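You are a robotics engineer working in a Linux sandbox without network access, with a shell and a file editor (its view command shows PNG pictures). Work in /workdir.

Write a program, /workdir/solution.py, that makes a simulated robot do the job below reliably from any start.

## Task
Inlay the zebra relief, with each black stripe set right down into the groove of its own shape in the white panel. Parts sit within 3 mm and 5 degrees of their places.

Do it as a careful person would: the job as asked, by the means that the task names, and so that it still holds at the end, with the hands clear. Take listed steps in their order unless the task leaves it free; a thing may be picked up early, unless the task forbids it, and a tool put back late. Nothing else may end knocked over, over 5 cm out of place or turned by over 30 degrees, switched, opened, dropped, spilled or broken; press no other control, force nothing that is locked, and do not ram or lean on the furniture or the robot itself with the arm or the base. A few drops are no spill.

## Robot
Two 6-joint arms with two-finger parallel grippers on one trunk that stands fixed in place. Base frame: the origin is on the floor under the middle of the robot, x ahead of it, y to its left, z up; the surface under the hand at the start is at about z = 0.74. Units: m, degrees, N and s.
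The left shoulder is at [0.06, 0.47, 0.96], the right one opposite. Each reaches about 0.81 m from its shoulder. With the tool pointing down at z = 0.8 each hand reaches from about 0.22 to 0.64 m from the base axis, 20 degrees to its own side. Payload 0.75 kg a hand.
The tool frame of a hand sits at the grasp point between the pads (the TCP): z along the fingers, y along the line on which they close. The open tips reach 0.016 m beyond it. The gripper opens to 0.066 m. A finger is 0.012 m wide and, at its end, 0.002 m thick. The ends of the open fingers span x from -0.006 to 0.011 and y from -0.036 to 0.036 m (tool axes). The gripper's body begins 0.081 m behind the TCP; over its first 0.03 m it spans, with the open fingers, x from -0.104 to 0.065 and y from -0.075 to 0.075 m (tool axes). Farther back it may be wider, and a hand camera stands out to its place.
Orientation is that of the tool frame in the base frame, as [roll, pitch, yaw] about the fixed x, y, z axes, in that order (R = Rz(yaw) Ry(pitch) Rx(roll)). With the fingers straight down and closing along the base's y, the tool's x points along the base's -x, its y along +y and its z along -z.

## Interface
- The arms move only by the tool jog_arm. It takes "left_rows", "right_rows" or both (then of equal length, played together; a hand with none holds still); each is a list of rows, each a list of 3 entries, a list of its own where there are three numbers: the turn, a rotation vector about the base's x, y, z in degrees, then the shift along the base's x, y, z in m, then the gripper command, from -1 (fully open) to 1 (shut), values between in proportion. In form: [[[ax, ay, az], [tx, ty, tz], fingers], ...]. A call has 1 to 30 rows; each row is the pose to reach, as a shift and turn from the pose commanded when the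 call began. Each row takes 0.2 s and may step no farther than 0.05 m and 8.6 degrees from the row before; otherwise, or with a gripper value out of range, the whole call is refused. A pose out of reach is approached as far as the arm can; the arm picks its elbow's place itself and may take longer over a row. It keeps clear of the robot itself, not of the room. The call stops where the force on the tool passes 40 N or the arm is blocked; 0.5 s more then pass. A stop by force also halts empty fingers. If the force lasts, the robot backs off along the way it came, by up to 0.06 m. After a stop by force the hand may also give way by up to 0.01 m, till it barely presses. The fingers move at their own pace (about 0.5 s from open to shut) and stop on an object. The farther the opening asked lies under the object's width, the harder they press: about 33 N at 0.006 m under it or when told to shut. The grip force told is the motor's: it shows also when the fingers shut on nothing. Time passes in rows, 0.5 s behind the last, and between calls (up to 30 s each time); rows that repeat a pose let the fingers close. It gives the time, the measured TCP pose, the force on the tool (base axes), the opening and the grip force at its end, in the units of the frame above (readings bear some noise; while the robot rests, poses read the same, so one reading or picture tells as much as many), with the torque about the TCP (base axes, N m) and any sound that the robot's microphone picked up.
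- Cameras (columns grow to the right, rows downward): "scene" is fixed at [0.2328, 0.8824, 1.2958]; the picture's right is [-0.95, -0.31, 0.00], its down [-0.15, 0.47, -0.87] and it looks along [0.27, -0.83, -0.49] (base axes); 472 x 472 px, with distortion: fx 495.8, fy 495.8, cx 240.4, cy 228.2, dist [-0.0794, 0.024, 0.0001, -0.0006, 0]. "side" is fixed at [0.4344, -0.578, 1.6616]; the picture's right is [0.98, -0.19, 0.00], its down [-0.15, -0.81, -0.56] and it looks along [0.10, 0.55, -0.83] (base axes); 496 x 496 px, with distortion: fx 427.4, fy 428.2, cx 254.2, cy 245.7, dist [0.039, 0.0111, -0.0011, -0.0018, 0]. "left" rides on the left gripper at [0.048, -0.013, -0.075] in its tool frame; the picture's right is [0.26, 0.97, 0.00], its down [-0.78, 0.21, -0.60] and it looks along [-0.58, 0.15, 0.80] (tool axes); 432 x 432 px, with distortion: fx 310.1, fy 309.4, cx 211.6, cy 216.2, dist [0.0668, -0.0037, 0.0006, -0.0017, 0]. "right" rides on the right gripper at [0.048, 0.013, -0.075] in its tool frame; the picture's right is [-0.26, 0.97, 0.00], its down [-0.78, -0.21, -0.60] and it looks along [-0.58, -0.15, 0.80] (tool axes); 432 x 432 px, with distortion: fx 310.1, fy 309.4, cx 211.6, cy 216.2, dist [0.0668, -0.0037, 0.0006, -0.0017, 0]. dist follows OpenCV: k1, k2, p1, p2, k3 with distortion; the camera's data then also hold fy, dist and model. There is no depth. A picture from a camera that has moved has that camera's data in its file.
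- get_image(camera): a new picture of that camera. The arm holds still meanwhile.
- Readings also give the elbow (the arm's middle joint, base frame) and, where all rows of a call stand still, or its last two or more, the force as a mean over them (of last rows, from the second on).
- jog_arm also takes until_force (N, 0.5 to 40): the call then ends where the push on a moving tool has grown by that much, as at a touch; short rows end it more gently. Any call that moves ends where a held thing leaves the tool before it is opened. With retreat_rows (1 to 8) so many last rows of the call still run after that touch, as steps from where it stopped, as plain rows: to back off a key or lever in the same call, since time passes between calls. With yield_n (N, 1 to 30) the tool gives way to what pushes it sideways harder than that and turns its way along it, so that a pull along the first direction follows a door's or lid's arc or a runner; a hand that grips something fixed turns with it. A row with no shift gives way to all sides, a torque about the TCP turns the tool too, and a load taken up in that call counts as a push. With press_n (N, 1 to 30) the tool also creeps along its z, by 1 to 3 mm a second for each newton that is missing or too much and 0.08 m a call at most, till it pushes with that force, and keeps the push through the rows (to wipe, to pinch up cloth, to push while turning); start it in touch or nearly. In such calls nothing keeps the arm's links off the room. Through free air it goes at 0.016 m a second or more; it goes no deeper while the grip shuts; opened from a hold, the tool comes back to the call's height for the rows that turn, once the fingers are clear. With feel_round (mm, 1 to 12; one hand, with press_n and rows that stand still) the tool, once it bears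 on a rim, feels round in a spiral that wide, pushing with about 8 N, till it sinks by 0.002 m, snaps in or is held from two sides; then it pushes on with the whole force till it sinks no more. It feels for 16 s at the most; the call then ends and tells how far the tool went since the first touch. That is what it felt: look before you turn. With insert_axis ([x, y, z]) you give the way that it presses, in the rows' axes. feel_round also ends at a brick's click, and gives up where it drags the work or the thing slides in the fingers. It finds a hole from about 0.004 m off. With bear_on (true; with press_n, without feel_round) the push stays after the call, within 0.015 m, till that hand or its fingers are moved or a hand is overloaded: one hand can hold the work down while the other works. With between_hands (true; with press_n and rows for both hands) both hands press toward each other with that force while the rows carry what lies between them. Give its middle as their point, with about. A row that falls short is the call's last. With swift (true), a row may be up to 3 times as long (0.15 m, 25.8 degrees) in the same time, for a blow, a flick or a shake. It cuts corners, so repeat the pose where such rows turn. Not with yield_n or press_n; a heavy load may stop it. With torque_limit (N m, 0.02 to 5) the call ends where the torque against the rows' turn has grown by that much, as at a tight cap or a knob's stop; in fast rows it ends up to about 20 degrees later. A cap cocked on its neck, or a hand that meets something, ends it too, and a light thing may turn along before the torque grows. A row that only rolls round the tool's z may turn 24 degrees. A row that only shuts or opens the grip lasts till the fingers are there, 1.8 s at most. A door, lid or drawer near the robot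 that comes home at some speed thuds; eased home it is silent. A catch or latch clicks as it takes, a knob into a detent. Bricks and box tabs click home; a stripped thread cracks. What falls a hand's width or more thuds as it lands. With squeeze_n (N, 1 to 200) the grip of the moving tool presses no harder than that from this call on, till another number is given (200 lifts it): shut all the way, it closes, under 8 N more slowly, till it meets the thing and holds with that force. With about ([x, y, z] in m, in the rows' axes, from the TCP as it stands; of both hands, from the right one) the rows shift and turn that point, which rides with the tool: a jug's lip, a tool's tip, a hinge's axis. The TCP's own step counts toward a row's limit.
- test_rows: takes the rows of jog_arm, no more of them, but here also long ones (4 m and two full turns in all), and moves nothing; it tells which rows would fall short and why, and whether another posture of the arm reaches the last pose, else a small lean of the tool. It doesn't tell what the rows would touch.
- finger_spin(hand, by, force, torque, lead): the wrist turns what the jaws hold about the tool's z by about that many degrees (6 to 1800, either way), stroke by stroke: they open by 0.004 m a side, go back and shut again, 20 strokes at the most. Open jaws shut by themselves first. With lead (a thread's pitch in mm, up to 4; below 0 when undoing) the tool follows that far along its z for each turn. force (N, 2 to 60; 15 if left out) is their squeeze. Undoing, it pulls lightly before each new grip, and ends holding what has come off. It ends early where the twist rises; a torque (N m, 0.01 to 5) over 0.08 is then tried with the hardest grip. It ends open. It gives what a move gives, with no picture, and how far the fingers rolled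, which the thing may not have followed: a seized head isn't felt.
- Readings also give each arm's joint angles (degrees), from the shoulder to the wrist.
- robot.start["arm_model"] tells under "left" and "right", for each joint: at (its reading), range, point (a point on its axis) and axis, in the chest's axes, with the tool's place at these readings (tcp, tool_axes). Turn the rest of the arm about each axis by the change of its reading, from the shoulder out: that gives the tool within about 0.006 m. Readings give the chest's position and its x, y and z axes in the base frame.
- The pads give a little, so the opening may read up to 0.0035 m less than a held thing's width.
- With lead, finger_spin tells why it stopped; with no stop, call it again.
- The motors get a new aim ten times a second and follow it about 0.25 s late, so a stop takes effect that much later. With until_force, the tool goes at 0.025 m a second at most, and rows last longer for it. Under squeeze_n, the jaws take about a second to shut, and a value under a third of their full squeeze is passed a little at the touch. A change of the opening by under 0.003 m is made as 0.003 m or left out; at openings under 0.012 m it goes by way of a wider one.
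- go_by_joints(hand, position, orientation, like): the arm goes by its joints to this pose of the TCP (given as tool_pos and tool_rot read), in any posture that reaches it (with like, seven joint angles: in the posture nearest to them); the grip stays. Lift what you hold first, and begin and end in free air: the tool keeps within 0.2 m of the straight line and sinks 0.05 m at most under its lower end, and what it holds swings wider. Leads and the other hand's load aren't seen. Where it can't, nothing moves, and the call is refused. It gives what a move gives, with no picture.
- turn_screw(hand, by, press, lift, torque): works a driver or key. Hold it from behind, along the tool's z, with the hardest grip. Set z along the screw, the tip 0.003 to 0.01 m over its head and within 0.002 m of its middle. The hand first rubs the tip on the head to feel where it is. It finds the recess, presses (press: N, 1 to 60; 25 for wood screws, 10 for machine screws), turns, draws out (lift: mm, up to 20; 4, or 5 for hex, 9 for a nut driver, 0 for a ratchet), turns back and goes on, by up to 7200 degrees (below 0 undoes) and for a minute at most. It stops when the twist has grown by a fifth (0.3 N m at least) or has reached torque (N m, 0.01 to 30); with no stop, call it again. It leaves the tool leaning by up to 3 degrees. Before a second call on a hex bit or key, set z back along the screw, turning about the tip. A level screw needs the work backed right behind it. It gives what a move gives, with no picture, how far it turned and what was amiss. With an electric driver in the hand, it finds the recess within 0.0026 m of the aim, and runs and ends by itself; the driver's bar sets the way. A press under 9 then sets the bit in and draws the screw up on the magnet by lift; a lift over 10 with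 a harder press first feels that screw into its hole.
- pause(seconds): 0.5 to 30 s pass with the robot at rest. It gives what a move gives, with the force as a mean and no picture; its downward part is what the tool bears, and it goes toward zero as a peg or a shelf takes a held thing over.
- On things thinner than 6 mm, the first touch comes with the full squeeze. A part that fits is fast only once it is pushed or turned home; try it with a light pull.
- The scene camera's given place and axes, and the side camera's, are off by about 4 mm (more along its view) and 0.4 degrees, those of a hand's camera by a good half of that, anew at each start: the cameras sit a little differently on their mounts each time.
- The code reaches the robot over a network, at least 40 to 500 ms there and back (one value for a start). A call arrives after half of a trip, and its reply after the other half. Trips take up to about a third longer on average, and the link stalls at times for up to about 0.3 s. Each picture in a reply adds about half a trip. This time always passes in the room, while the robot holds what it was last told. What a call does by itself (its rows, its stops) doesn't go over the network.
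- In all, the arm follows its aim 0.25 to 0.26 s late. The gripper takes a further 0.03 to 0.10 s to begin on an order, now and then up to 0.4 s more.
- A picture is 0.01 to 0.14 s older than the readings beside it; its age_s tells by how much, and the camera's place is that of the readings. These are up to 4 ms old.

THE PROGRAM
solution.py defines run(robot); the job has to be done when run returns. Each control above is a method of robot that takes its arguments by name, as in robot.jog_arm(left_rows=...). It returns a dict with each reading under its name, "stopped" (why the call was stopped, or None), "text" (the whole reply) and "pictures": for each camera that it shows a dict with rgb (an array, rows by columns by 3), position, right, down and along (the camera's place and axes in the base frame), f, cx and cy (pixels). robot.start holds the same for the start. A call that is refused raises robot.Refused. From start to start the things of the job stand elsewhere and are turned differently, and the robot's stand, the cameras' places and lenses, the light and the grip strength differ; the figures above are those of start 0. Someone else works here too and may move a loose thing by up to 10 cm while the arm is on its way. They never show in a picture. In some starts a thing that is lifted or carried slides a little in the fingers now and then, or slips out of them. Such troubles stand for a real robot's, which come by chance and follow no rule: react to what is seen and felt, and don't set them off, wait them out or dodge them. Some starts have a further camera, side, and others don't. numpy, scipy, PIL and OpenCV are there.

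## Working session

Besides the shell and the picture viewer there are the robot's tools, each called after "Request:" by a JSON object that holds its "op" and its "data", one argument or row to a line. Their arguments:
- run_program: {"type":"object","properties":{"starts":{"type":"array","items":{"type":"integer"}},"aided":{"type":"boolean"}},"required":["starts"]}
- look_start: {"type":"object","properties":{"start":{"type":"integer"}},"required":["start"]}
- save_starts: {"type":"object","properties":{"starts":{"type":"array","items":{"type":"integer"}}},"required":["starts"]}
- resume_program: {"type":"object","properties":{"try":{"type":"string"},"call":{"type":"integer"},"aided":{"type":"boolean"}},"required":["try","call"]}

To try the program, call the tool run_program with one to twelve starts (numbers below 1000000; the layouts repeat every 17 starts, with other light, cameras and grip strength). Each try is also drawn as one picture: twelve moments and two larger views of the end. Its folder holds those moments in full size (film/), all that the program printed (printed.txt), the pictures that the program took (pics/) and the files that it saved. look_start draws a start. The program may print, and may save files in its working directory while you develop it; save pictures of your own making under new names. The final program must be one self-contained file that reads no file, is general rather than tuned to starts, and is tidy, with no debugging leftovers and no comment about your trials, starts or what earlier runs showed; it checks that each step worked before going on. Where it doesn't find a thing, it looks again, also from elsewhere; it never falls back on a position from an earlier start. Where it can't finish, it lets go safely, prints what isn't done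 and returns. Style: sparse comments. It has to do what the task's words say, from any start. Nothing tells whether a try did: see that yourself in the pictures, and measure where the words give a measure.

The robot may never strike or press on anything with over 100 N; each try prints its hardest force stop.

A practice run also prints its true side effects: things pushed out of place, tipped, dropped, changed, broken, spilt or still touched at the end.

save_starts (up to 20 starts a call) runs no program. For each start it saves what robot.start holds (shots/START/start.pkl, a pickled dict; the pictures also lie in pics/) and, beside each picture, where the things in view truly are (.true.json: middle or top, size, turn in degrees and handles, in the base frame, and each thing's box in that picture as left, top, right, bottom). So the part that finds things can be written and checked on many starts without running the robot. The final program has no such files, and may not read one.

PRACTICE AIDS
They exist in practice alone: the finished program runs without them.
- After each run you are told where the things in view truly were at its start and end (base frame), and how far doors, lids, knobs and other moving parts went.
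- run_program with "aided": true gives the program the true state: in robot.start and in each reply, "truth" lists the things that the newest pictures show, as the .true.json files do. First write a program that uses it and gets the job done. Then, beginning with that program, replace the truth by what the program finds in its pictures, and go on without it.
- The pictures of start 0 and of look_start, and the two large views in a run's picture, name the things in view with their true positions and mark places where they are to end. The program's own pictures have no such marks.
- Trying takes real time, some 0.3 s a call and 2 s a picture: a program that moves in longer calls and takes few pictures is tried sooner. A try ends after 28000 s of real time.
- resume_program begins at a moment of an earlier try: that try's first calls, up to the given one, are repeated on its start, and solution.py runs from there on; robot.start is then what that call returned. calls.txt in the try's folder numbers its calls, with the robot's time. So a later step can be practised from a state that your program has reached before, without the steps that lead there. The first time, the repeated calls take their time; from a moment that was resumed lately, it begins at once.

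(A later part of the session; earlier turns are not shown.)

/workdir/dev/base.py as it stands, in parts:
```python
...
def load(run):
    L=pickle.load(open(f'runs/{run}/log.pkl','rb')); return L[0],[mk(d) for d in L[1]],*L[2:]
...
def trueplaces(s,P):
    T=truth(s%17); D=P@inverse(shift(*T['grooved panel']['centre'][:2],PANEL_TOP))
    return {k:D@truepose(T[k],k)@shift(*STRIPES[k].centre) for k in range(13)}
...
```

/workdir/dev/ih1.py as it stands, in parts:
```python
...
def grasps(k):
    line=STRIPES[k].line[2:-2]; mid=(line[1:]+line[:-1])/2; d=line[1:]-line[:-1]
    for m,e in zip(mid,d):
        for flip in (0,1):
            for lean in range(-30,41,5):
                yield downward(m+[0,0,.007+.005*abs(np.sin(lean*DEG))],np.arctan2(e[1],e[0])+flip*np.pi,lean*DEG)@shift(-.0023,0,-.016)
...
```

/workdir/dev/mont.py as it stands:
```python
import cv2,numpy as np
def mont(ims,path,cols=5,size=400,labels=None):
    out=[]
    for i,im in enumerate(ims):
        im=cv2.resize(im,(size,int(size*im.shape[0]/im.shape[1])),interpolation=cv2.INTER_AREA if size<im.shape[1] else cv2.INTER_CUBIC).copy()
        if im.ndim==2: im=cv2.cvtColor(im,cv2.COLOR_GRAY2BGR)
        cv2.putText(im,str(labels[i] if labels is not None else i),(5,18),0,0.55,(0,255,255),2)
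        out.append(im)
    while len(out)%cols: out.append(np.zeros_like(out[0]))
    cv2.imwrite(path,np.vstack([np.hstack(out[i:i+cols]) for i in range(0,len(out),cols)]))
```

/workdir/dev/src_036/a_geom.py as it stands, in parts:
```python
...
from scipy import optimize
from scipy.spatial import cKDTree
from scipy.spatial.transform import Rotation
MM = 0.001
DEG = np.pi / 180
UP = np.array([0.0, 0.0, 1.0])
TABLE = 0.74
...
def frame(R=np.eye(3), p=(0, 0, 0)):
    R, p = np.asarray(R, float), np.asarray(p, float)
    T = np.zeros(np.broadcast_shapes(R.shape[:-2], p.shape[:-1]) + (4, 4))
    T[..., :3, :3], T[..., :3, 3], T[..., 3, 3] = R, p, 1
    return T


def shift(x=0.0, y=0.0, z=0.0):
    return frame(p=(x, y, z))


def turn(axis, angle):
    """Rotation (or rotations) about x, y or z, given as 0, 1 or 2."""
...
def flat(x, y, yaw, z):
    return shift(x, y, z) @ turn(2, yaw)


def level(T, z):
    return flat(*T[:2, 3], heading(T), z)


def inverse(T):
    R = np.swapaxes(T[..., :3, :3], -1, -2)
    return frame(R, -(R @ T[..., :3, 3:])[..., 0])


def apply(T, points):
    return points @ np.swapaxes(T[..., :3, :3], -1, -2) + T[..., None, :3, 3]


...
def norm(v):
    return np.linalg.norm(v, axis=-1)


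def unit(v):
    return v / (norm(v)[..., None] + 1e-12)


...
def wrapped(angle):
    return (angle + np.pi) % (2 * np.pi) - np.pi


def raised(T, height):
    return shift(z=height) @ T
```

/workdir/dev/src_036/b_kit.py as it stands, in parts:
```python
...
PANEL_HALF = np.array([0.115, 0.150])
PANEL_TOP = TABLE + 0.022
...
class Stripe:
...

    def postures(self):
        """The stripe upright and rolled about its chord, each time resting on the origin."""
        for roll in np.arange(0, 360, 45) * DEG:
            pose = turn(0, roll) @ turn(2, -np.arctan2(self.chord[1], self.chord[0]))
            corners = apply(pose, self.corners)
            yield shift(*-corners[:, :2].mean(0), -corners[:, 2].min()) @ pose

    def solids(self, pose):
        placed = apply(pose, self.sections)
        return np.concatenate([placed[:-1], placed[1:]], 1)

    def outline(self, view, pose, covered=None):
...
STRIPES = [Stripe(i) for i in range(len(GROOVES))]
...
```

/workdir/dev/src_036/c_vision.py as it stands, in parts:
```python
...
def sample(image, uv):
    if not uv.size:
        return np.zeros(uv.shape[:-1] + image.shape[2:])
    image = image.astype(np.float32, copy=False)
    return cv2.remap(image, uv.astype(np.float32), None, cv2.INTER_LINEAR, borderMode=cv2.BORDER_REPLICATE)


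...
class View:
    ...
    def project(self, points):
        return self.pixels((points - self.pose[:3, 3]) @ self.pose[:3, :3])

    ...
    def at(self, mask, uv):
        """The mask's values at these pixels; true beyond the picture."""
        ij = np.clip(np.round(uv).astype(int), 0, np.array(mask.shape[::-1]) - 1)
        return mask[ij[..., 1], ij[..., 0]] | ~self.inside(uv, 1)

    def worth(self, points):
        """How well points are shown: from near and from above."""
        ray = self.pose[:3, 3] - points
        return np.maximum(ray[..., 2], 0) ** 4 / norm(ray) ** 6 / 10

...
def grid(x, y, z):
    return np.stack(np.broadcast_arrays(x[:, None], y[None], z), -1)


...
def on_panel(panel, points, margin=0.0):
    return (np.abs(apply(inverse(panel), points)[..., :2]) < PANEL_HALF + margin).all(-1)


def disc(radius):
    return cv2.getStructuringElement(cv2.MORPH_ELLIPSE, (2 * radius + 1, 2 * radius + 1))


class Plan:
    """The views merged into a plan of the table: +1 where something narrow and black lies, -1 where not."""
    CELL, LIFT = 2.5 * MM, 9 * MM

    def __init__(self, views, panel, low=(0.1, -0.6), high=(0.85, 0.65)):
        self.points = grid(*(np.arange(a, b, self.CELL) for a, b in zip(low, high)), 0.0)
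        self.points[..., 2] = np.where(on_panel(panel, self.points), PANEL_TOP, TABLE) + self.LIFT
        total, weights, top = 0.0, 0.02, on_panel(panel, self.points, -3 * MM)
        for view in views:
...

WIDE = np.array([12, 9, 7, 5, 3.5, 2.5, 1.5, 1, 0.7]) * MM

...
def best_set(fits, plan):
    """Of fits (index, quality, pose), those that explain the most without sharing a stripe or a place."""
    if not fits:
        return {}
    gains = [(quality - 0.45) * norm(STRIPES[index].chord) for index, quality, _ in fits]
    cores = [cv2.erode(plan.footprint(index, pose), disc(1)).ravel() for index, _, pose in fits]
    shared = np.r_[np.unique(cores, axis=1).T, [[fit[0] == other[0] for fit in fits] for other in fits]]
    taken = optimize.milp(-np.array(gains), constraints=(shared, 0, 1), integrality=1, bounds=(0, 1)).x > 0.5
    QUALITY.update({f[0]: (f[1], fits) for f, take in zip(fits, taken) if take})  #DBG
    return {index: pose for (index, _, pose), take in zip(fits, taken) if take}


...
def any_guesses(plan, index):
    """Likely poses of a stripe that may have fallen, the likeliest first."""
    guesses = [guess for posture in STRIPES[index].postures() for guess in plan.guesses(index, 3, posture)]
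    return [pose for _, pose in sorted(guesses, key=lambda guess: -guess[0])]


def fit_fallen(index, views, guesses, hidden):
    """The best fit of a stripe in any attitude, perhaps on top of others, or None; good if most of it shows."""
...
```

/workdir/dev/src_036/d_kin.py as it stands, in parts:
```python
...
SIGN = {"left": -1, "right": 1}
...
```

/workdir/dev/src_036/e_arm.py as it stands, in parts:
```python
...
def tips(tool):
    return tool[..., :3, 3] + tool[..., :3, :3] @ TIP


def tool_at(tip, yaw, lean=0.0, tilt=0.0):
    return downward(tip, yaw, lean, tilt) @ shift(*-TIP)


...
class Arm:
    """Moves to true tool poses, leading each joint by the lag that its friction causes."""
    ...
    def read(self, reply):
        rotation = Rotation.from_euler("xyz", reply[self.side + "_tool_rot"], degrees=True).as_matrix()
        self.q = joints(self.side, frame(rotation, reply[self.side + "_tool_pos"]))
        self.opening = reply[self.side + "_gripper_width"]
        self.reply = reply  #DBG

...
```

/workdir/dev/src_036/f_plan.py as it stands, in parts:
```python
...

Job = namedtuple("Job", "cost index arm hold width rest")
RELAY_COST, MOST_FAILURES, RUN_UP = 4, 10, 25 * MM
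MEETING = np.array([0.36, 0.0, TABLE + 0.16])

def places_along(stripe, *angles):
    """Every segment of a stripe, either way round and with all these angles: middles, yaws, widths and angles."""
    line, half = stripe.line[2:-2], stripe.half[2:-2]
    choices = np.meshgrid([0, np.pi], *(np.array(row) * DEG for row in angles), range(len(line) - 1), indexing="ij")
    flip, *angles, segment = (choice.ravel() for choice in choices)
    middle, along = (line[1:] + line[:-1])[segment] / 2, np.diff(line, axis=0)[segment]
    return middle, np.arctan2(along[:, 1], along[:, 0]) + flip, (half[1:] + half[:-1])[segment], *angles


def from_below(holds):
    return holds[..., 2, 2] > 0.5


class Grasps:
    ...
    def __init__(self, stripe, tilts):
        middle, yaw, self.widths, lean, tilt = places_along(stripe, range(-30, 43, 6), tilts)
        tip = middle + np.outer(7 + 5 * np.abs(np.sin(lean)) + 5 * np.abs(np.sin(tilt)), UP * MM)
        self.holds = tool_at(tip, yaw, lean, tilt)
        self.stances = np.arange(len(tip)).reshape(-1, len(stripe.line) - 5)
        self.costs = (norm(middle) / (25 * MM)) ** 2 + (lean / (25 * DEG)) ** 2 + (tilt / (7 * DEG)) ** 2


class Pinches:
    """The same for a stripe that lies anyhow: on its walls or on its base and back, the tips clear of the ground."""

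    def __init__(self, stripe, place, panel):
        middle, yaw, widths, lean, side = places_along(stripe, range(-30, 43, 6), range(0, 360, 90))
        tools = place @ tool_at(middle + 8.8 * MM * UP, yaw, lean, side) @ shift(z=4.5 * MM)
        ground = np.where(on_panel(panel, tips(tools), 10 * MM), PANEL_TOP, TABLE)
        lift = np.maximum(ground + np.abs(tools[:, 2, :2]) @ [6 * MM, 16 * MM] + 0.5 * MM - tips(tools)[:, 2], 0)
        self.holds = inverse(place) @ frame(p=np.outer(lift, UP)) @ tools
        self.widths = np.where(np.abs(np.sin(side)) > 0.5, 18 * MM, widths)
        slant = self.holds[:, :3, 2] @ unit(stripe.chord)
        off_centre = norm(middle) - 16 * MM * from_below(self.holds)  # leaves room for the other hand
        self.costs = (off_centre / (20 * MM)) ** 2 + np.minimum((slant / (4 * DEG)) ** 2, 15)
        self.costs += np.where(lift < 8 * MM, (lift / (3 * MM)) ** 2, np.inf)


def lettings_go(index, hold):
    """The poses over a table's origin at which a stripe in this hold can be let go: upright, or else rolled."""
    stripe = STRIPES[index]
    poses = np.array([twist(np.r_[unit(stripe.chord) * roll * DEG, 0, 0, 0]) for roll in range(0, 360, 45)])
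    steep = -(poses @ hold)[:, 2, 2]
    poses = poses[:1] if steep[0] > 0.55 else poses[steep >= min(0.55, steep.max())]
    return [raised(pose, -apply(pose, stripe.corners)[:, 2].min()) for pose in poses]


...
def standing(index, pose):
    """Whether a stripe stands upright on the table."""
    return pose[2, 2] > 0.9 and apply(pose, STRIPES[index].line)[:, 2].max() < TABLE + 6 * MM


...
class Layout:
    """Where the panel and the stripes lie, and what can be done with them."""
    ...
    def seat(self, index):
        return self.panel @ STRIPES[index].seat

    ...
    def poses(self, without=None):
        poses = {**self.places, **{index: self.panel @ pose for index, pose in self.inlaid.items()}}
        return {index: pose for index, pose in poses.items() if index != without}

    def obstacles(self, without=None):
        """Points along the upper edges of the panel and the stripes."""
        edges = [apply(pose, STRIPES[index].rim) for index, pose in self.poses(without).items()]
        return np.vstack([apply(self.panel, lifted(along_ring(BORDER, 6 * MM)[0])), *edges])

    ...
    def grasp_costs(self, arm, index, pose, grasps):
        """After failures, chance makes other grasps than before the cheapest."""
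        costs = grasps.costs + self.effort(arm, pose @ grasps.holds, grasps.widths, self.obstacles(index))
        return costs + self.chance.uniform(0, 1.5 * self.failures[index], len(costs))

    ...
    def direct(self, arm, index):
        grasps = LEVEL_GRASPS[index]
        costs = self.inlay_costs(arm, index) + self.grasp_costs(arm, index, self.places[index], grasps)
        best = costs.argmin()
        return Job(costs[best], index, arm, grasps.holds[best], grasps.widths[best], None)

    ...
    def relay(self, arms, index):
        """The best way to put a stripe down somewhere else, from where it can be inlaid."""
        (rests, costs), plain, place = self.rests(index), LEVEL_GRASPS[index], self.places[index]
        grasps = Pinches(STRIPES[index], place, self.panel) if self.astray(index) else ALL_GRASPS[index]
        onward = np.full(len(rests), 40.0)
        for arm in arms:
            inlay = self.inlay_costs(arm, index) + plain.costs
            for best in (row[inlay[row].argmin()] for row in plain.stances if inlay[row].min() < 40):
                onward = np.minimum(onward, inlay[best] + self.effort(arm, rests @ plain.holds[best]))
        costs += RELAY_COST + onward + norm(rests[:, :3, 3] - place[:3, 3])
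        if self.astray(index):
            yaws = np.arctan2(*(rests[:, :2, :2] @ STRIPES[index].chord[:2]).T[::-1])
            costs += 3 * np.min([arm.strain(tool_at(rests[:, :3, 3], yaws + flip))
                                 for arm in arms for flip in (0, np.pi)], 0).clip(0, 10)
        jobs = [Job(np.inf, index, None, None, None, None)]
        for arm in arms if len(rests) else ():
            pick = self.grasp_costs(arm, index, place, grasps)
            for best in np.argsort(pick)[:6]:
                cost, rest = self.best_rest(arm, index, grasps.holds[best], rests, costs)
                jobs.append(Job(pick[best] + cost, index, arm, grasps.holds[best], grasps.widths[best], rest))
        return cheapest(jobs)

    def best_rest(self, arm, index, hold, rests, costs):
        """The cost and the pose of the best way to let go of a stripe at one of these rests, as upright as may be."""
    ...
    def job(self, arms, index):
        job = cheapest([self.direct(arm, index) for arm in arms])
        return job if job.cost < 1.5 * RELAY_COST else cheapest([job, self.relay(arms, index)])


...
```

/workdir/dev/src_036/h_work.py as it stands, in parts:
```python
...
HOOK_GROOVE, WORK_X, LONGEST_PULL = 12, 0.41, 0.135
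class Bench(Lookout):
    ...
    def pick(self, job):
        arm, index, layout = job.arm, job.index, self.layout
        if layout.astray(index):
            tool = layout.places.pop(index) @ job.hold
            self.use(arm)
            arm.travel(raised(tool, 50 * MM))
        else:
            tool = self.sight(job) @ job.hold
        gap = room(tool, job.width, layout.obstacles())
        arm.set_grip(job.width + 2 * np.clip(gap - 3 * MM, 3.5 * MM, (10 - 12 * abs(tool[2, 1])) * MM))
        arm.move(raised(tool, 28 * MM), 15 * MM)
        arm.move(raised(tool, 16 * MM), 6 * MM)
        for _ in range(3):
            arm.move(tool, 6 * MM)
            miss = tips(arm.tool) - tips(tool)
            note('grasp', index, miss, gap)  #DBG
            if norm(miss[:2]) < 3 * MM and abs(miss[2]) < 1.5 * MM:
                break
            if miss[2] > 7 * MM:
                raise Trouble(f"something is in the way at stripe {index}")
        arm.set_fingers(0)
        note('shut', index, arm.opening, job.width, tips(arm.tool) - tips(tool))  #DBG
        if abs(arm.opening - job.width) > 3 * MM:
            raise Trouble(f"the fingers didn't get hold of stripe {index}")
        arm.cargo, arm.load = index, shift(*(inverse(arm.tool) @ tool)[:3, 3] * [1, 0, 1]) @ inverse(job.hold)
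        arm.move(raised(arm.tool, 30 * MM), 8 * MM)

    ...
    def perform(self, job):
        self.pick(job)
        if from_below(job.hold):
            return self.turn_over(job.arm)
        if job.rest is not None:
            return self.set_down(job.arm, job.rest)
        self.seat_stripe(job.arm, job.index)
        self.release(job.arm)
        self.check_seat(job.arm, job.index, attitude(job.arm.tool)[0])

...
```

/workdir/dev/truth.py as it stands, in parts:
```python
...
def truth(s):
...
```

View /workdir/view/m2.png

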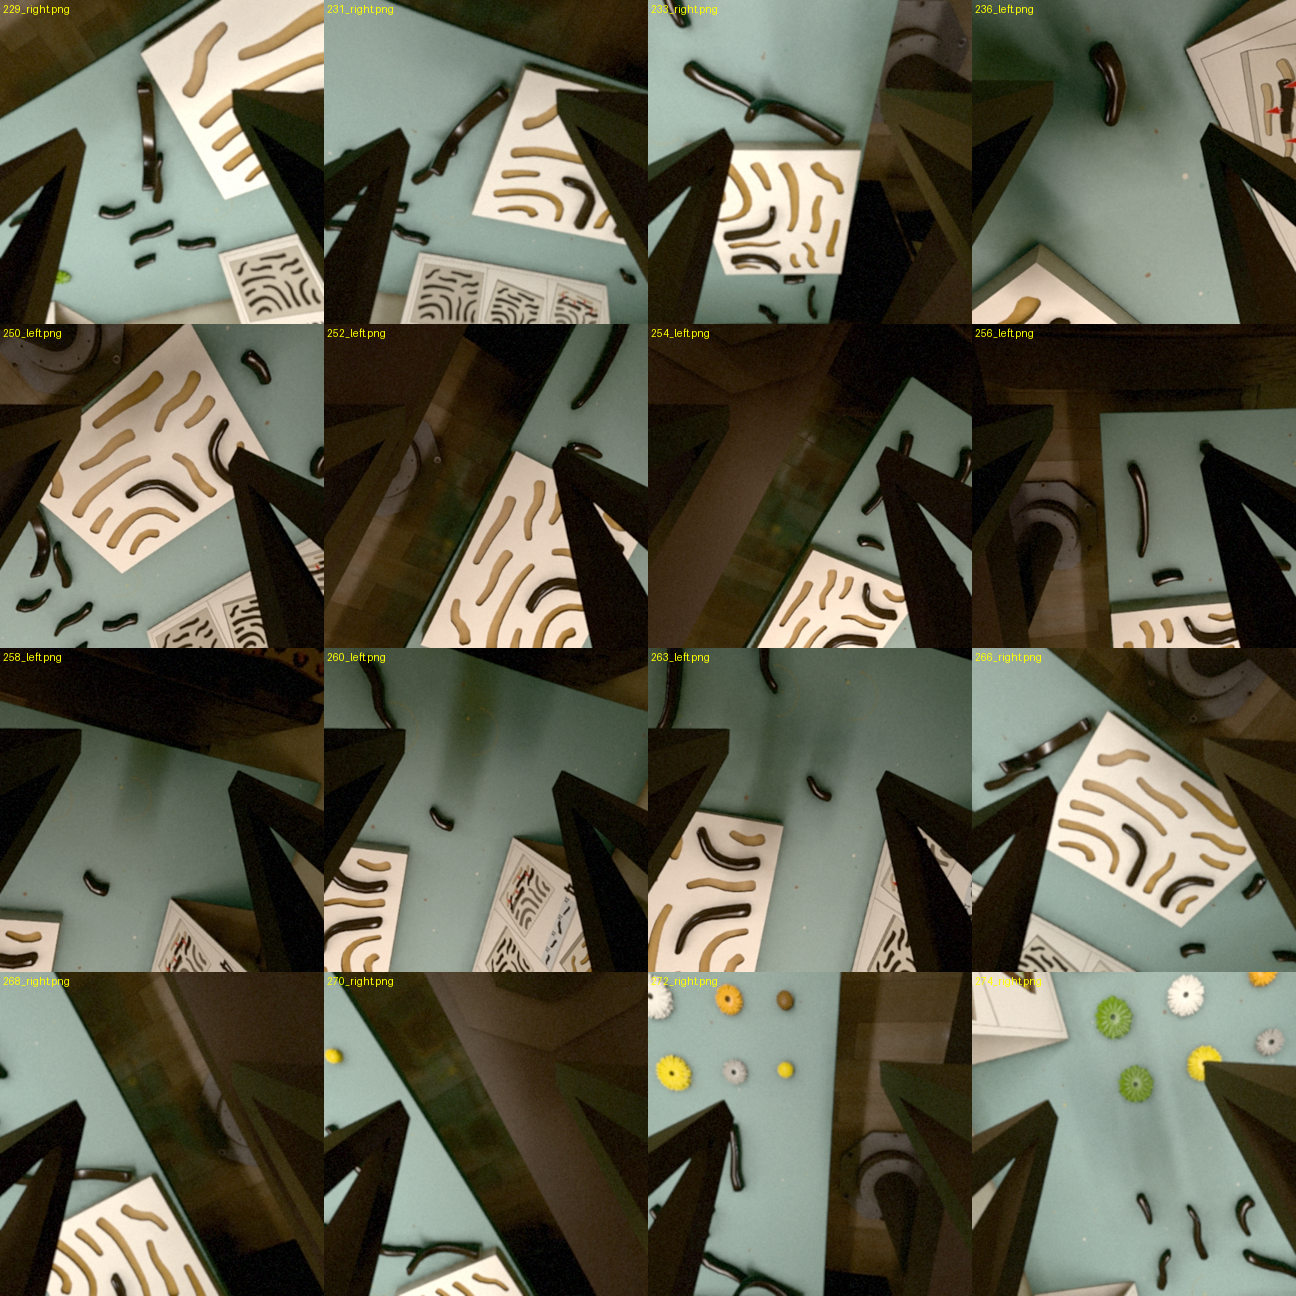

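```bash
cd /workdir; python - <<'E'
import re
def sub(f,a,b):
    s=open(f).read(); assert s.count(a)==1,(f,a,s.count(a)); open(f,'w').write(s.replace(a,b))
sub('src/a_geom.py','from scipy.spatial import cKDTree','from scipy.spatial import ConvexHull, cKDTree')
sub('src/a_geom.py','''def raised(T, height):''','''def swing(a, b):
    """The shortest turn from one direction to another."""
    return frame(Rotation.align_vectors([b], [a])[0].as_matrix())


def raised(T, height):''')
s=open('src/b_kit.py').read()
a=s.index('    def postures(self):'); b=s.index('    def solids(self, pose):')
s=s[:a]+'''    def postures(self):
        """The poses in which the stripe can rest on the origin: on the faces of its hull that lie under its weight."""
        corners, ways_down = self.corners - 8.2 * MM * UP, []
        faces = ConvexHull(corners).equations
        for down, height in sorted(zip(faces[:, :3], -faces[:, 3]), key=lambda face: face[1]):
            stable = height < 30 * MM and (faces @ np.r_[down * height, 1]).max() < 0.02 * MM
            if stable and all(down @ other < np.cos(12 * DEG) for other in ways_down):
                ways_down.append(down)
                yield raised(swing(down, -UP), height) @ shift(z=-8.2 * MM)

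'''+s[b:]
open('src/b_kit.py','w').write(s)
s=open('src/c_vision.py').read()
a=s.index('class Plan:'); b=s.index('WIDE = np.array')
s=s[:a]+'''def blackness(views, points, top):
    """For a grid of points, of which those in `top` are over the panel: +1 on something narrow and black, else -1."""
    total, weights = 0.0, 0.02
    for view in views:
        uv = view.project(points)
        shown = ~view.at(view.hand, uv)
        light = cv2.morphologyEx(np.log(sample(view.rgb[..., :2].max(-1), uv) + 8), cv2.MORPH_OPEN, disc(1))
        framed = np.where(top & shown, light, light.max(where=top & shown, initial=0))
        on_table, on_top = (cv2.morphologyEx(image, cv2.MORPH_BLACKHAT, disc(9)) for image in (light, framed))
        weight, depth = shown * view.worth(points), np.where(top, on_top - 1.3, on_table - 0.65)
        total, weights = total + weight * np.clip(depth / 0.3, -1, 1), weights + weight
    return (total / weights).astype(np.float32)


class Plan:
    """The views merged into plans of the black things at a few heights above the table and the panel."""
    CELL, LIFTS = 2.5 * MM, np.array([9, 24, 39]) * MM

    def __init__(self, views, panel, low=(0.1, -0.6), high=(0.85, 0.65)):
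        self.points = grid(*(np.arange(a, b, self.CELL) for a, b in zip(low, high)), 0.0)
        self.points[..., 2] = np.where(on_panel(panel, self.points), PANEL_TOP, TABLE)
        top = on_panel(panel, self.points, -3 * MM)
        self.black = np.array([blackness(views, self.points + lift * UP, top) for lift in self.LIFTS])

    def footprint(self, solids, shape=None):
        """The cells under these solids, on the plan or else on a patch of this shape around the origin."""
        mask = np.zeros(shape or self.black.shape[1:], np.uint8)
        corner = -(np.array(shape) // 2) * self.CELL if shape else self.points[0, 0, :2]
        for solid in solids:
            cells = np.round((solid[:, :2] - corner)[:, ::-1] / self.CELL * 16).astype(np.int32)
            cv2.fillConvexPoly(mask, cv2.convexHull(cells), 1, shift=4)
        return mask

    def claim(self, poses):
        """Takes the black of known stripes off the plan."""
        for index, pose in poses.items():
            self.black[0, cv2.dilate(self.footprint(STRIPES[index].solids(pose)), disc(1)) > 0] = -0.3

    def match(self, solids):
        """How well solids about the origin cover the black, and no more than it, when set down at each cell."""
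        shape = (2 * int(norm(solids[..., :2]).max() / self.CELL) + 11,) * 2
        near = cv2.dilate(self.footprint(solids, shape), disc(1))
        levels, total = np.abs(solids[..., 2].mean(1)[:, None] - self.LIFTS).argmin(1), 0
        for height in set(levels):
            inner = self.footprint(solids[levels == height], shape)
            outer = cv2.dilate(inner, disc(3)) > near
            kernel = (inner / inner.sum() - outer / outer.sum()) * (levels == height).mean() / 2
            total = total + cv2.filter2D(self.black[height], -1, kernel)
        return total

    def guesses(self, index, count, posture=np.eye(4)):
        """The poses at which a stripe covers the most black, with their scores."""
        found, kept = [], []
        for yaw in np.arange(0, 360, 6) * DEG:
            match = self.match(STRIPES[index].solids(turn(2, yaw) @ posture))
            for i, j in np.argwhere((match > 0.3) & (match == cv2.dilate(match, disc(4)))):
                found.append((match[i, j], self.points[i, j], yaw))
        for score, point, yaw in sorted(found, key=lambda f: -f[0]):
            if len(kept) < count and all(norm(point - p) > 20 * MM or abs(wrapped(yaw - y)) > 1 for _, p, y in kept):
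                kept.append((score, point, yaw))
        return [(score, flat(*point[:2], yaw, point[2]) @ posture) for score, point, yaw in kept]


'''+s[b:]
s=s.replace("cv2.erode(plan.footprint(index, pose), disc(1))","cv2.erode(plan.footprint(STRIPES[index].solids(pose)), disc(1))")
open('src/c_vision.py','w').write(s)
E
python -c "import scipy; print(scipy.__version__)"; time python dev/re1.py
```

```text
1.16.1
036_start95301 (136, 138, 140) 18 1.5 2.74 (np.float64(0.69), 327, array([ 0.34, -0.94, -0.  ]), array([0.68, 0.43, 0.76])) True 192.1382852835941
relay inf
036_start95301 (143, 145, 147) 18 1.38 2.71 (np.float64(0.64), 309, array([ 0.36, -0.93, -0.01]), array([0.68, 0.44, 0.76])) True 192.1382852835941
relay inf
036_start95301 (616, 618, 621) 18 1.53 2.85 (np.float64(0.62), 294, array([ 0.33, -0.94, -0.  ]), array([0.68, 0.43, 0.75])) True 192.1382852835941
relay inf
036_start95304 (189, 191, 193) 15 1.43 2.86 (np.float64(0.64), 319, array([1.  , 0.09, 0.01]), array([ 0.38, -0.14,  0.76])) True 210.17804745610167
relay 27.827007868179486
036_start95304 (229, 231, 233) 15 1.46 2.8 (np.float64(0.67), 330, array([1.  , 0.09, 0.01]), array([ 0.38, -0.14,  0.76])) True 210.17804745610167
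relay 27.775247626387706
real	0m20.605s
user	0m20.158s
sys	0m0.248s
```

View /workdir/view/fa.png

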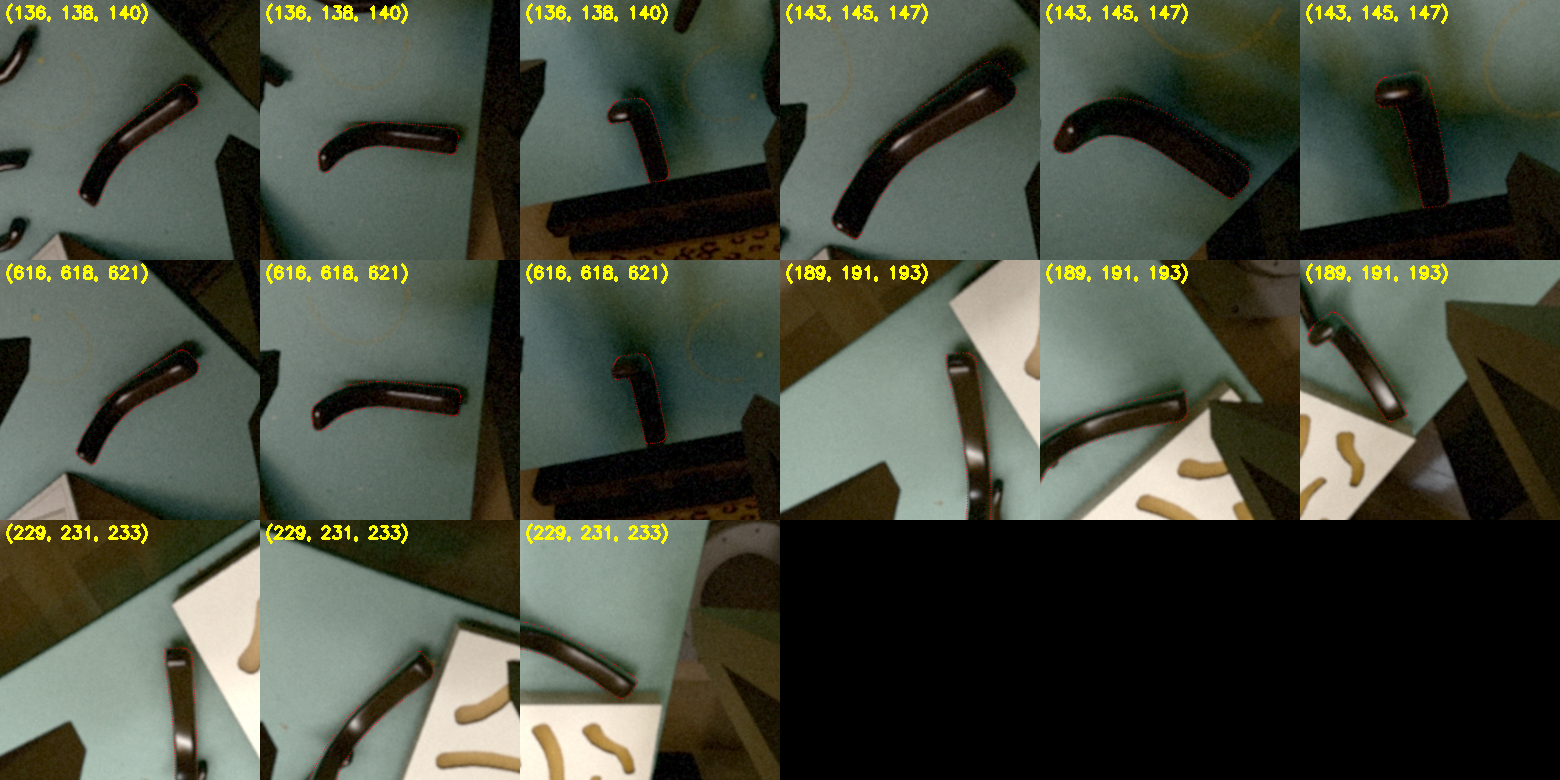

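```bash
cd /workdir; sed -i 's/self.black\[0, cv2.dilate/self.black[:, cv2.dilate/' src/c_vision.py; cat > dev/fb1.py <<'E'
import sys,pickle,glob,time
src=sys.argv[1]
exec(''.join(open(f).read() for f in sorted(glob.glob(src+'/[a-z]_*.py'))))
cv2.setNumThreads(1)
def view(d):
    v=View.__new__(View); v.__dict__.update(d); v.rgb=cv2.imdecode(d['rgb'],1); v.hand=cv2.imdecode(d['hand'],0)>0; v.dulled={}; return v
res=[]
for f in sorted(glob.glob('runs/033*/log.pkl')+glob.glob('runs/02[4-8]*/log.pkl')):
    _,V,N,M=pickle.load(open(f,'rb')); P=None; last=-99; found={}
    for t,v,k,*a in N:
        if k=='find_panel' and a[1]>.7: P=level(a[2],PANEL_TOP)
        if k=='fallen' and a[1] and len(a[1])==3 and P is not None:
            q,n,T=a[1]; near=v-last==3; last=v; i=a[0]
            if near or q<.6 or n<.58*3*norm(STRIPES[i].chord)/MM: continue
            views=[view(d) for d in V[v-3:v]]
            plan=Plan(views,P,T[:2,3]-.12,T[:2,3]+.12); t0=time.time()
            fit=fit_fallen(i,views,any_guesses(plan,i),None)
            d=norm(apply(fit.pose,STRIPES[i].corners)-apply(T,STRIPES[i].corners)).max()/MM if fit else 999
            print(f.split('/')[1],round(t),i,'tilt',round(np.degrees(np.arccos(np.clip(T[2,2],-1,1)))),'z',round((T[2,3]-TABLE)/MM),f'q{q:.2f} n{n}','->',fit and f'q{fit.quality:.2f} n{fit.count}','d',round(d,1),'BAD' if d>4 else 'ok',flush=True)
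E
export OMP_NUM_THREADS=1; (timeout 560 python dev/fb1.py dev/src_036 > /tmp/old.txt 2>&1 &) ; timeout 560 python dev/fb1.py src > /tmp/new.txt 2>&1; wc -l /tmp/old.txt /tmp/new.txt; echo OLD; grep BAD /tmp/old.txt; echo NEW; grep BAD /tmp/new.txt
```

```text
  63 /tmp/old.txt
  71 /tmp/new.txt
 134 total
OLD
033_start141 488 1 tilt 90 z 19 q0.75 n298 -> q0.58 n261 d 157.3 BAD
033_start143 690 11 tilt 92 z 10 q0.63 n187 -> q0.62 n197 d 4.2 BAD
033_start146 1131 5 tilt 80 z 12 q0.78 n163 -> q0.52 n140 d 147.2 BAD
NEW
033_start146 1131 5 tilt 80 z 12 q0.78 n163 -> None d 999 BAD
```

```bash
cd /workdir; cat dev/truth.py; ls shots | head -40 | tr '\n' ' '; cat > dev/mc1.py <<'E'
import sys
exec(open('dev/base.py').read())
cv2.setNumThreads(1)
seed,count=int(sys.argv[1]),int(sys.argv[2])
rng=np.random.default_rng(seed)
class R: start=pickle.load(open('shots/95301/start.pkl','rb'))
arms=[Arm(R,s) for s in SIGN]
def case(n):
    rng=np.random.default_rng([seed,n])
    while True:
        s=int(rng.integers(17)); T=truth(s); P=shift(*T['grooved panel']['centre'][:2],PANEL_TOP)
        L=Layout(P); L.places=trueplaces(s,P); o=L.obstacles()[:,:2]; L.bounds=o.min(0),o.max(0)
        for a in arms: a.fence=np.array([P[0,3]+PANEL_HALF[0]+.01,P[1,3],TABLE])
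        pull=min(P[0,3]-WORK_X,LONGEST_PULL); L.panel=shift(-pull*(pull>.045))@P
        i=int(rng.integers(13)); start=L.places.pop(i)
        for k in list(L.places):
            if k<i or on_panel(L.panel,apply(L.places[k],STRIPES[k].rim),.01).any():
                L.places.pop(k)
                if k<i: L.inlaid[k]=STRIPES[k].seat
        ps=list(STRIPES[i].postures()); p=ps[rng.integers(len(ps))]
        share=max(0,rng.uniform(-1,1)); xy=start[:2,3]*(1-share)+share*L.seat(i)[:2,3]+rng.normal(0,.02,2)
        pose=flat(*xy,rng.uniform(0,7),TABLE)@p; on=on_panel(L.panel,apply(pose,STRIPES[i].corners))
        if on.any() and on.mean()<.8: continue
        if on.any(): pose=raised(pose,.022)
        elif standing(i,pose): continue
        others=[apply(T,STRIPES[k].corners)[:,:2] for k,T in L.poses().items()]
        if others and cKDTree(np.vstack(others)).query(apply(pose,STRIPES[i].corners)[:,:2])[0].min()<.006: continue
        if xy[0]<P[0,3]-.25: continue
        L.places[i]=pose; return s,L,i,pose,on.any()
if __name__=='__main__':
  bad=0
  for n in range(count):
    s,L,i,pose,on=case(n); t=time.time()
    G=Pinches(STRIPES[i],pose,L.panel); pk=min(L.grasp_costs(a,i,pose,G).min() for a in arms)
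    j=L.relay(arms,i) if len(sys.argv)>3 else None
    if not pk<25 or j and not j.cost<60:
        bad+=not np.isfinite(j.cost if j else pk)
        o=L.obstacles(i); gap=cKDTree(o[:,:2]).query(apply(pose,STRIPES[i].line)[:,:2])[0]
        print(n,'lay',s,'#',i,'xy',pose[:2,3],'tilt',round(np.degrees(np.arccos(np.clip(pose[2,2],-1,1)))),'chord yaw',round(np.degrees(np.arctan2(*(pose[:3,:3]@STRIPES[i].chord)[1::-1]))),'on' if on else '','gap',(gap.min()/MM).round(),(gap.max()/MM).round(),'pick',round(pk,1),j and round(j.cost,1),round(time.time()-t,1),flush=True)
  print('infeasible',bad,'of',count)
E
export OMP_NUM_THREADS=1; time python dev/mc1.py 1 400 | tail -70
```

```text
import json,glob,numpy as np
sizes=[[0.019,0.05],[0.053,0.091],[0.023,0.094],[0.077,0.091],[0.122,0.059],[0.064,0.026],[0.052,0.024],[0.05,0.021],[0.148,0.026],[0.086,0.034],[0.091,0.019],[0.06,0.049],[0.109,0.019]]
def truth(s):
    T={}
    for f in glob.glob(f'shots/{s}/pics/*.true.json'):
        for t in json.load(open(f))['things']:
            if t['name']=='zebra stripe':
                k=int(np.argmin(np.abs(np.array(sizes)-t['size'][:2]).sum(1))); T[k]=t
            else: T[t['name']]=t
    return T
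0 1 10 11 12 13 14 15 16 17 18 19 2 20 21 22 23 24 25 26 27 28 29 3 30 31 32 33 4 46 5 6 63 7 8 80 9 95301 95304 0 lay 8 # 6 xy [ 0.64 -0.37] tilt 144 chord yaw -79  gap 115.0 167.0 pick inf None 0.0
4 lay 12 # 11 xy [ 0.65 -0.11] tilt 143 chord yaw -44  gap 110.0 178.0 pick inf None 0.0
7 lay 8 # 6 xy [ 0.67 -0.38] tilt 144 chord yaw -131  gap 145.0 173.0 pick inf None 0.0
28 lay 11 # 11 xy [ 0.59 -0.13] tilt 143 chord yaw 134  gap 70.0 140.0 pick inf None 0.0
34 lay 10 # 5 xy [ 0.62 -0.25] tilt 90 chord yaw 102  gap 35.0 84.0 pick inf None 0.0
36 lay 0 # 10 xy [ 0.5  -0.15] tilt 143 chord yaw -64  gap 15.0 96.0 pick inf None 0.0
39 lay 14 # 7 xy [0.42 0.28] tilt 90 chord yaw -32  gap 32.0 44.0 pick inf None 0.0
52 lay 12 # 6 xy [ 0.58 -0.33] tilt 142 chord yaw 77  gap 149.0 191.0 pick inf None 0.0
55 lay 15 # 6 xy [ 0.69 -0.22] tilt 90 chord yaw 84  gap 136.0 139.0 pick inf None 0.0
58 lay 0 # 11 xy [ 0.6  -0.14] tilt 143 chord yaw -70  gap 64.0 119.0 pick inf None 0.0
60 lay 4 # 6 xy [ 0.54 -0.19] tilt 90 chord yaw -100  gap 42.0 48.0 pick inf None 0.0
64 lay 14 # 6 xy [ 0.51 -0.19] tilt 142 chord yaw 117  gap 61.0 70.0 pick inf None 0.0
71 lay 0 # 6 xy [ 0.76 -0.38] tilt 179 chord yaw -68  gap 180.0 232.0 pick inf None 0.0
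103 lay 8 # 6 xy [ 0.66 -0.41] tilt 90 chord yaw -125  gap 176.0 181.0 pick inf None 0.0
116 lay 16 # 0 xy [0.63 0.29] tilt 143 chord yaw 66  gap 51.0 97.0 pick inf None 0.0
119 lay 5 # 6 xy [ 0.66 -0.3 ] tilt 90 chord yaw 122  gap 40.0 87.0 pick inf None 0.0
124 lay 9 # 6 xy [ 0.62 -0.29] tilt 90 chord yaw -95  gap 103.0 110.0 pick inf None 0.0
140 lay 0 # 6 xy [ 0.47 -0.11] tilt 90 chord yaw -109  gap 15.0 22.0 pick inf None 0.0
207 lay 14 # 2 xy [ 0.66 -0.28] tilt 90 chord yaw 129  gap 76.0 85.0 pick inf None 0.0
218 lay 6 # 0 xy [0.61 0.26] tilt 142 chord yaw -137  gap 61.0 84.0 pick inf None 0.0
233 lay 5 # 12 xy [ 0.49 -0.23] tilt 140 chord yaw -79  gap 81.0 187.0 pick 25.4 None 0.0
251 lay 4 # 11 xy [ 0.56 -0.1 ] tilt 143 chord yaw -16  gap 40.0 76.0 pick inf None 0.0
253 lay 7 # 2 xy [ 0.66 -0.26] tilt 143 chord yaw 151  gap 70.0 147.0 pick inf None 0.0
309 lay 16 # 12 xy [ 0.43 -0.19] tilt 140 chord yaw -24  gap 70.0 114.0 pick inf None 0.0
321 lay 13 # 11 xy [ 0.57 -0.21] tilt 143 chord yaw 140  gap 90.0 151.0 pick inf None 0.0
342 lay 3 # 11 xy [ 0.68 -0.16] tilt 180 chord yaw -71  gap 155.0 203.0 pick inf None 0.0
372 lay 16 # 11 xy [ 0.68 -0.15] tilt 90 chord yaw -45  gap 135.0 198.0 pick inf None 0.0
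373 lay 6 # 3 xy [0.73 0.36] tilt 90 chord yaw -97  gap 222.0 289.0 pick inf None 0.0
377 lay 3 # 6 xy [ 0.6  -0.21] tilt 90 chord yaw 116  gap 65.0 74.0 pick inf None 0.0
383 lay 14 # 0 xy [0.66 0.28] tilt 90 chord yaw -127  gap 47.0 91.0 pick inf None 0.0
infeasible 29 of 400
real	0m7.042s
user	0m6.642s
sys	0m0.299s
```

```bash
cd /workdir; python - <<'E'
import pickle,glob,numpy as np
np.set_printoptions(suppress=True,linewidth=200,precision=1)
rows=[]
for f in sorted(glob.glob('runs/02[2-8]*_*/log.pkl')):
    N=pickle.load(open(f,'rb'))[2]
    for n,(t,v,k,*a) in enumerate(N):
        if k=='job' and a[1]!='SPOIL' and a[4] is not None and 4<abs(np.degrees(a[3][2]))<30:
            nx=N[n+1:n+12]; sh=next((x for x in nx if x[2]=='shut'),None); sd=next((x for x in nx if x[2]=='set_down'),None)
            si=next((x for x in N[n+3:] if x[2]=='sight' and x[3]==a[0]),None)
            if sh and sd and si: print(f[5:-8],a[0],np.degrees(a[3][1:]),'open-width',round((sh[4]-sh[5])*1e3,1),'down',sd[4]*1e3,'sight q',round(si[4],2),np.degrees(si[5][2]).round(1),si[5][3:5]*1e3)
E
```

```text
022_start203 2 [-18.   8.] open-width 0.2 down [-1.   0.4  0. ] sight q 0.8 0.3 [-0.5  1.3]
022_start204 11 [36.  8.] open-width 0.9 down [3.6 0.2 0.1] sight q 0.74 7.6 [-1.9  1.7]
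022_start206 0 [-24.   8.] open-width 0.8 down [ 0.2 -0.6 -0.3] sight q 0.78 2.6 [ 2.5 -0.1]
022_start206 6 [-18.   8.] open-width 0.8 down [ 0.9 -0.2 -0.4] sight q 0.77 0.5 [ 0.7 -0.5]
022_start210 2 [-12.   8.] open-width -0.1 down [-1.3 -0.4  0.8] sight q 0.79 -0.1 [-0.  -0.6]
023_start219 6 [36.  8.] open-width 0.1 down [ 1.3 -0.1  0.3] sight q 0.88 -0.2 [ 0.9 -0.8]
023_start220 2 [-18.   8.] open-width -0.1 down [0.6 0.6 1.2] sight q 0.75 -0.6 [3.2 0.2]
023_start224 6 [-12.  -8.] open-width 0.8 down [-0.1 -0.7  0.5] sight q 0.83 -1.2 [-0.3  0.1]
024_start226 6 [-12.   8.] open-width -0.1 down [ 0.4 -0.2  0.1] sight q 0.77 -0.0 [-1.1 -0.9]
024_start227 2 [-12.   8.] open-width 0.0 down [0.9 1.8 0. ] sight q 0.77 -0.4 [0.9 0.5]
024_start240 6 [-18.   8.] open-width -0.1 down [0.5 0.  0.6] sight q 0.78 -0.9 [ 1.9 -0.5]
024_start242 8 [24.  8.] open-width 0.8 down [-2.4  0.1  0.4] sight q 0.73 -1.7 [ 0.7 -1.2]
024_start243 6 [-12.   8.] open-width 0.8 down [ 0.  -1.7  0.4] sight q 0.84 -3.1 [-0.5 -1.2]
028_start5102 6 [-18.   8.] open-width 0.8 down [-0.3 -0.5 -0.1] sight q 0.83 -1.6 [ 1.  -0.1]
```

```bash
cd /workdir; python - <<'E'
def sub(f,a,b):
    s=open(f).read(); assert s.count(a)==1,(f,a,s.count(a)); open(f,'w').write(s.replace(a,b))
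f='src/f_plan.py'
sub(f,'"cost index arm hold width rest"','"cost index arm hold settled width rest"')
sub(f,'''        self.holds = tool_at(tip, yaw, lean, tilt)
''','''        self.holds = self.settled = tool_at(tip, yaw, lean, tilt)
''')
s=open(f).read(); a=s.index('class Pinches:'); b=s.index('def lettings_go')
s=s[:a]+'''class Pinches:
    """The same for a stripe that lies anyhow: on its walls or on its base and back, the tips clear of the ground.

    A hold that is askew settles as the stripe turns its faces to the pads.
    """

    def __init__(self, stripe, place, panel):
        middle, yaw, widths, lean, side, skew = places_along(stripe, LEANS, range(0, 360, 90), range(-24, 25, 12))
        tools, square = (place @ tool_at(middle + 8.8 * MM * UP, yaw, lean, tilt) @ shift(z=4.5 * MM)
                         for tilt in (side + skew, side))
        ground = np.where(on_panel(panel, tips(tools), 10 * MM), PANEL_TOP, TABLE)
        lift = np.maximum(ground + np.abs(tools[:, 2, :2]) @ [6 * MM, 16 * MM] + 0.5 * MM - tips(tools)[:, 2], 0)
        self.holds, self.settled = inverse(place) @ frame(p=np.outer(lift, UP)) @ np.array([tools, square])
        self.widths = np.where(np.abs(np.sin(side)) > 0.5, 18 * MM, widths)
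        slant = self.settled[:, :3, 2] @ unit(stripe.chord)
        off_centre = norm(middle) - 16 * MM * from_below(self.settled)  # leaves room for the other hand
        self.costs = (off_centre / (20 * MM)) ** 2 + np.minimum((slant / (4 * DEG)) ** 2, 15) + (skew / (7 * DEG)) ** 2
        self.costs += np.where(lift < 8 * MM, (lift / (3 * MM)) ** 2, np.inf)


'''+s[b:]
s=s.replace("places_along(stripe, range(-30, 43, 6), tilts)","places_along(stripe, LEANS, tilts)")
s=s.replace("MEETING = np.array","LEANS = range(-30, 43, 6)\nMEETING = np.array")
open(f,'w').write(s)
sub(f,"return Job(costs[best], index, arm, grasps.holds[best], grasps.widths[best], None)","return Job(costs[best], index, arm, *choice(grasps, best), None)")
sub(f,"jobs = [Job(np.inf, index, None, None, None, None)]","jobs = [Job(np.inf, index, *[None] * 5)]")
sub(f,"self.best_rest(arm, index, grasps.holds[best], rests, costs)","self.best_rest(arm, index, grasps.settled[best], rests, costs)")
sub(f,"Job(pick[best] + cost, index, arm, grasps.holds[best], grasps.widths[best], rest)","Job(pick[best] + cost, index, arm, *choice(grasps, best), rest)")
sub(f,"def lettings_go(",'''def choice(grasps, number):
    return grasps.holds[number], grasps.settled[number], grasps.widths[number]


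def lettings_go(''')
sub(f,"for choice in choices)","for column in choices)"); sub(f,"(choice.ravel()","(column.ravel()")
f='src/h_work.py'
sub(f,"[1, 0, 1]) @ inverse(job.hold)","[1, 0, 1]) @ inverse(job.settled)")
sub(f,"if from_below(job.hold):","if from_below(job.settled):")
E
export OMP_NUM_THREADS=1; time python dev/mc1.py 1 1200 | tail -70
```

```text
71 lay 0 # 6 xy [ 0.76 -0.38] tilt 179 chord yaw -68  gap 180.0 232.0 pick inf None 0.0
140 lay 0 # 6 xy [ 0.47 -0.11] tilt 90 chord yaw -109  gap 15.0 22.0 pick 30.2 None 0.0
342 lay 3 # 11 xy [ 0.68 -0.16] tilt 180 chord yaw -71  gap 155.0 203.0 pick 32.5 None 0.0
372 lay 16 # 11 xy [ 0.68 -0.15] tilt 90 chord yaw -45  gap 135.0 198.0 pick 33.6 None 0.0
649 lay 16 # 11 xy [ 0.69 -0.13] tilt 90 chord yaw -90  gap 165.0 181.0 pick inf None 0.0
760 lay 12 # 11 xy [ 0.64 -0.09] tilt 90 chord yaw 154  gap 91.0 160.0 pick 30.3 None 0.0
810 lay 0 # 11 xy [ 0.72 -0.16] tilt 90 chord yaw 111  gap 183.0 228.0 pick inf None 0.0
836 lay 0 # 11 xy [ 0.67 -0.14] tilt 90 chord yaw 151  gap 113.0 181.0 pick 30.9 None 0.0
1070 lay 0 # 11 xy [ 0.68 -0.18] tilt 143 chord yaw 8  gap 157.0 213.0 pick 26.2 None 0.0
infeasible 3 of 1200
real	0m44.989s
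user	0m42.575s
sys	0m2.201s
```

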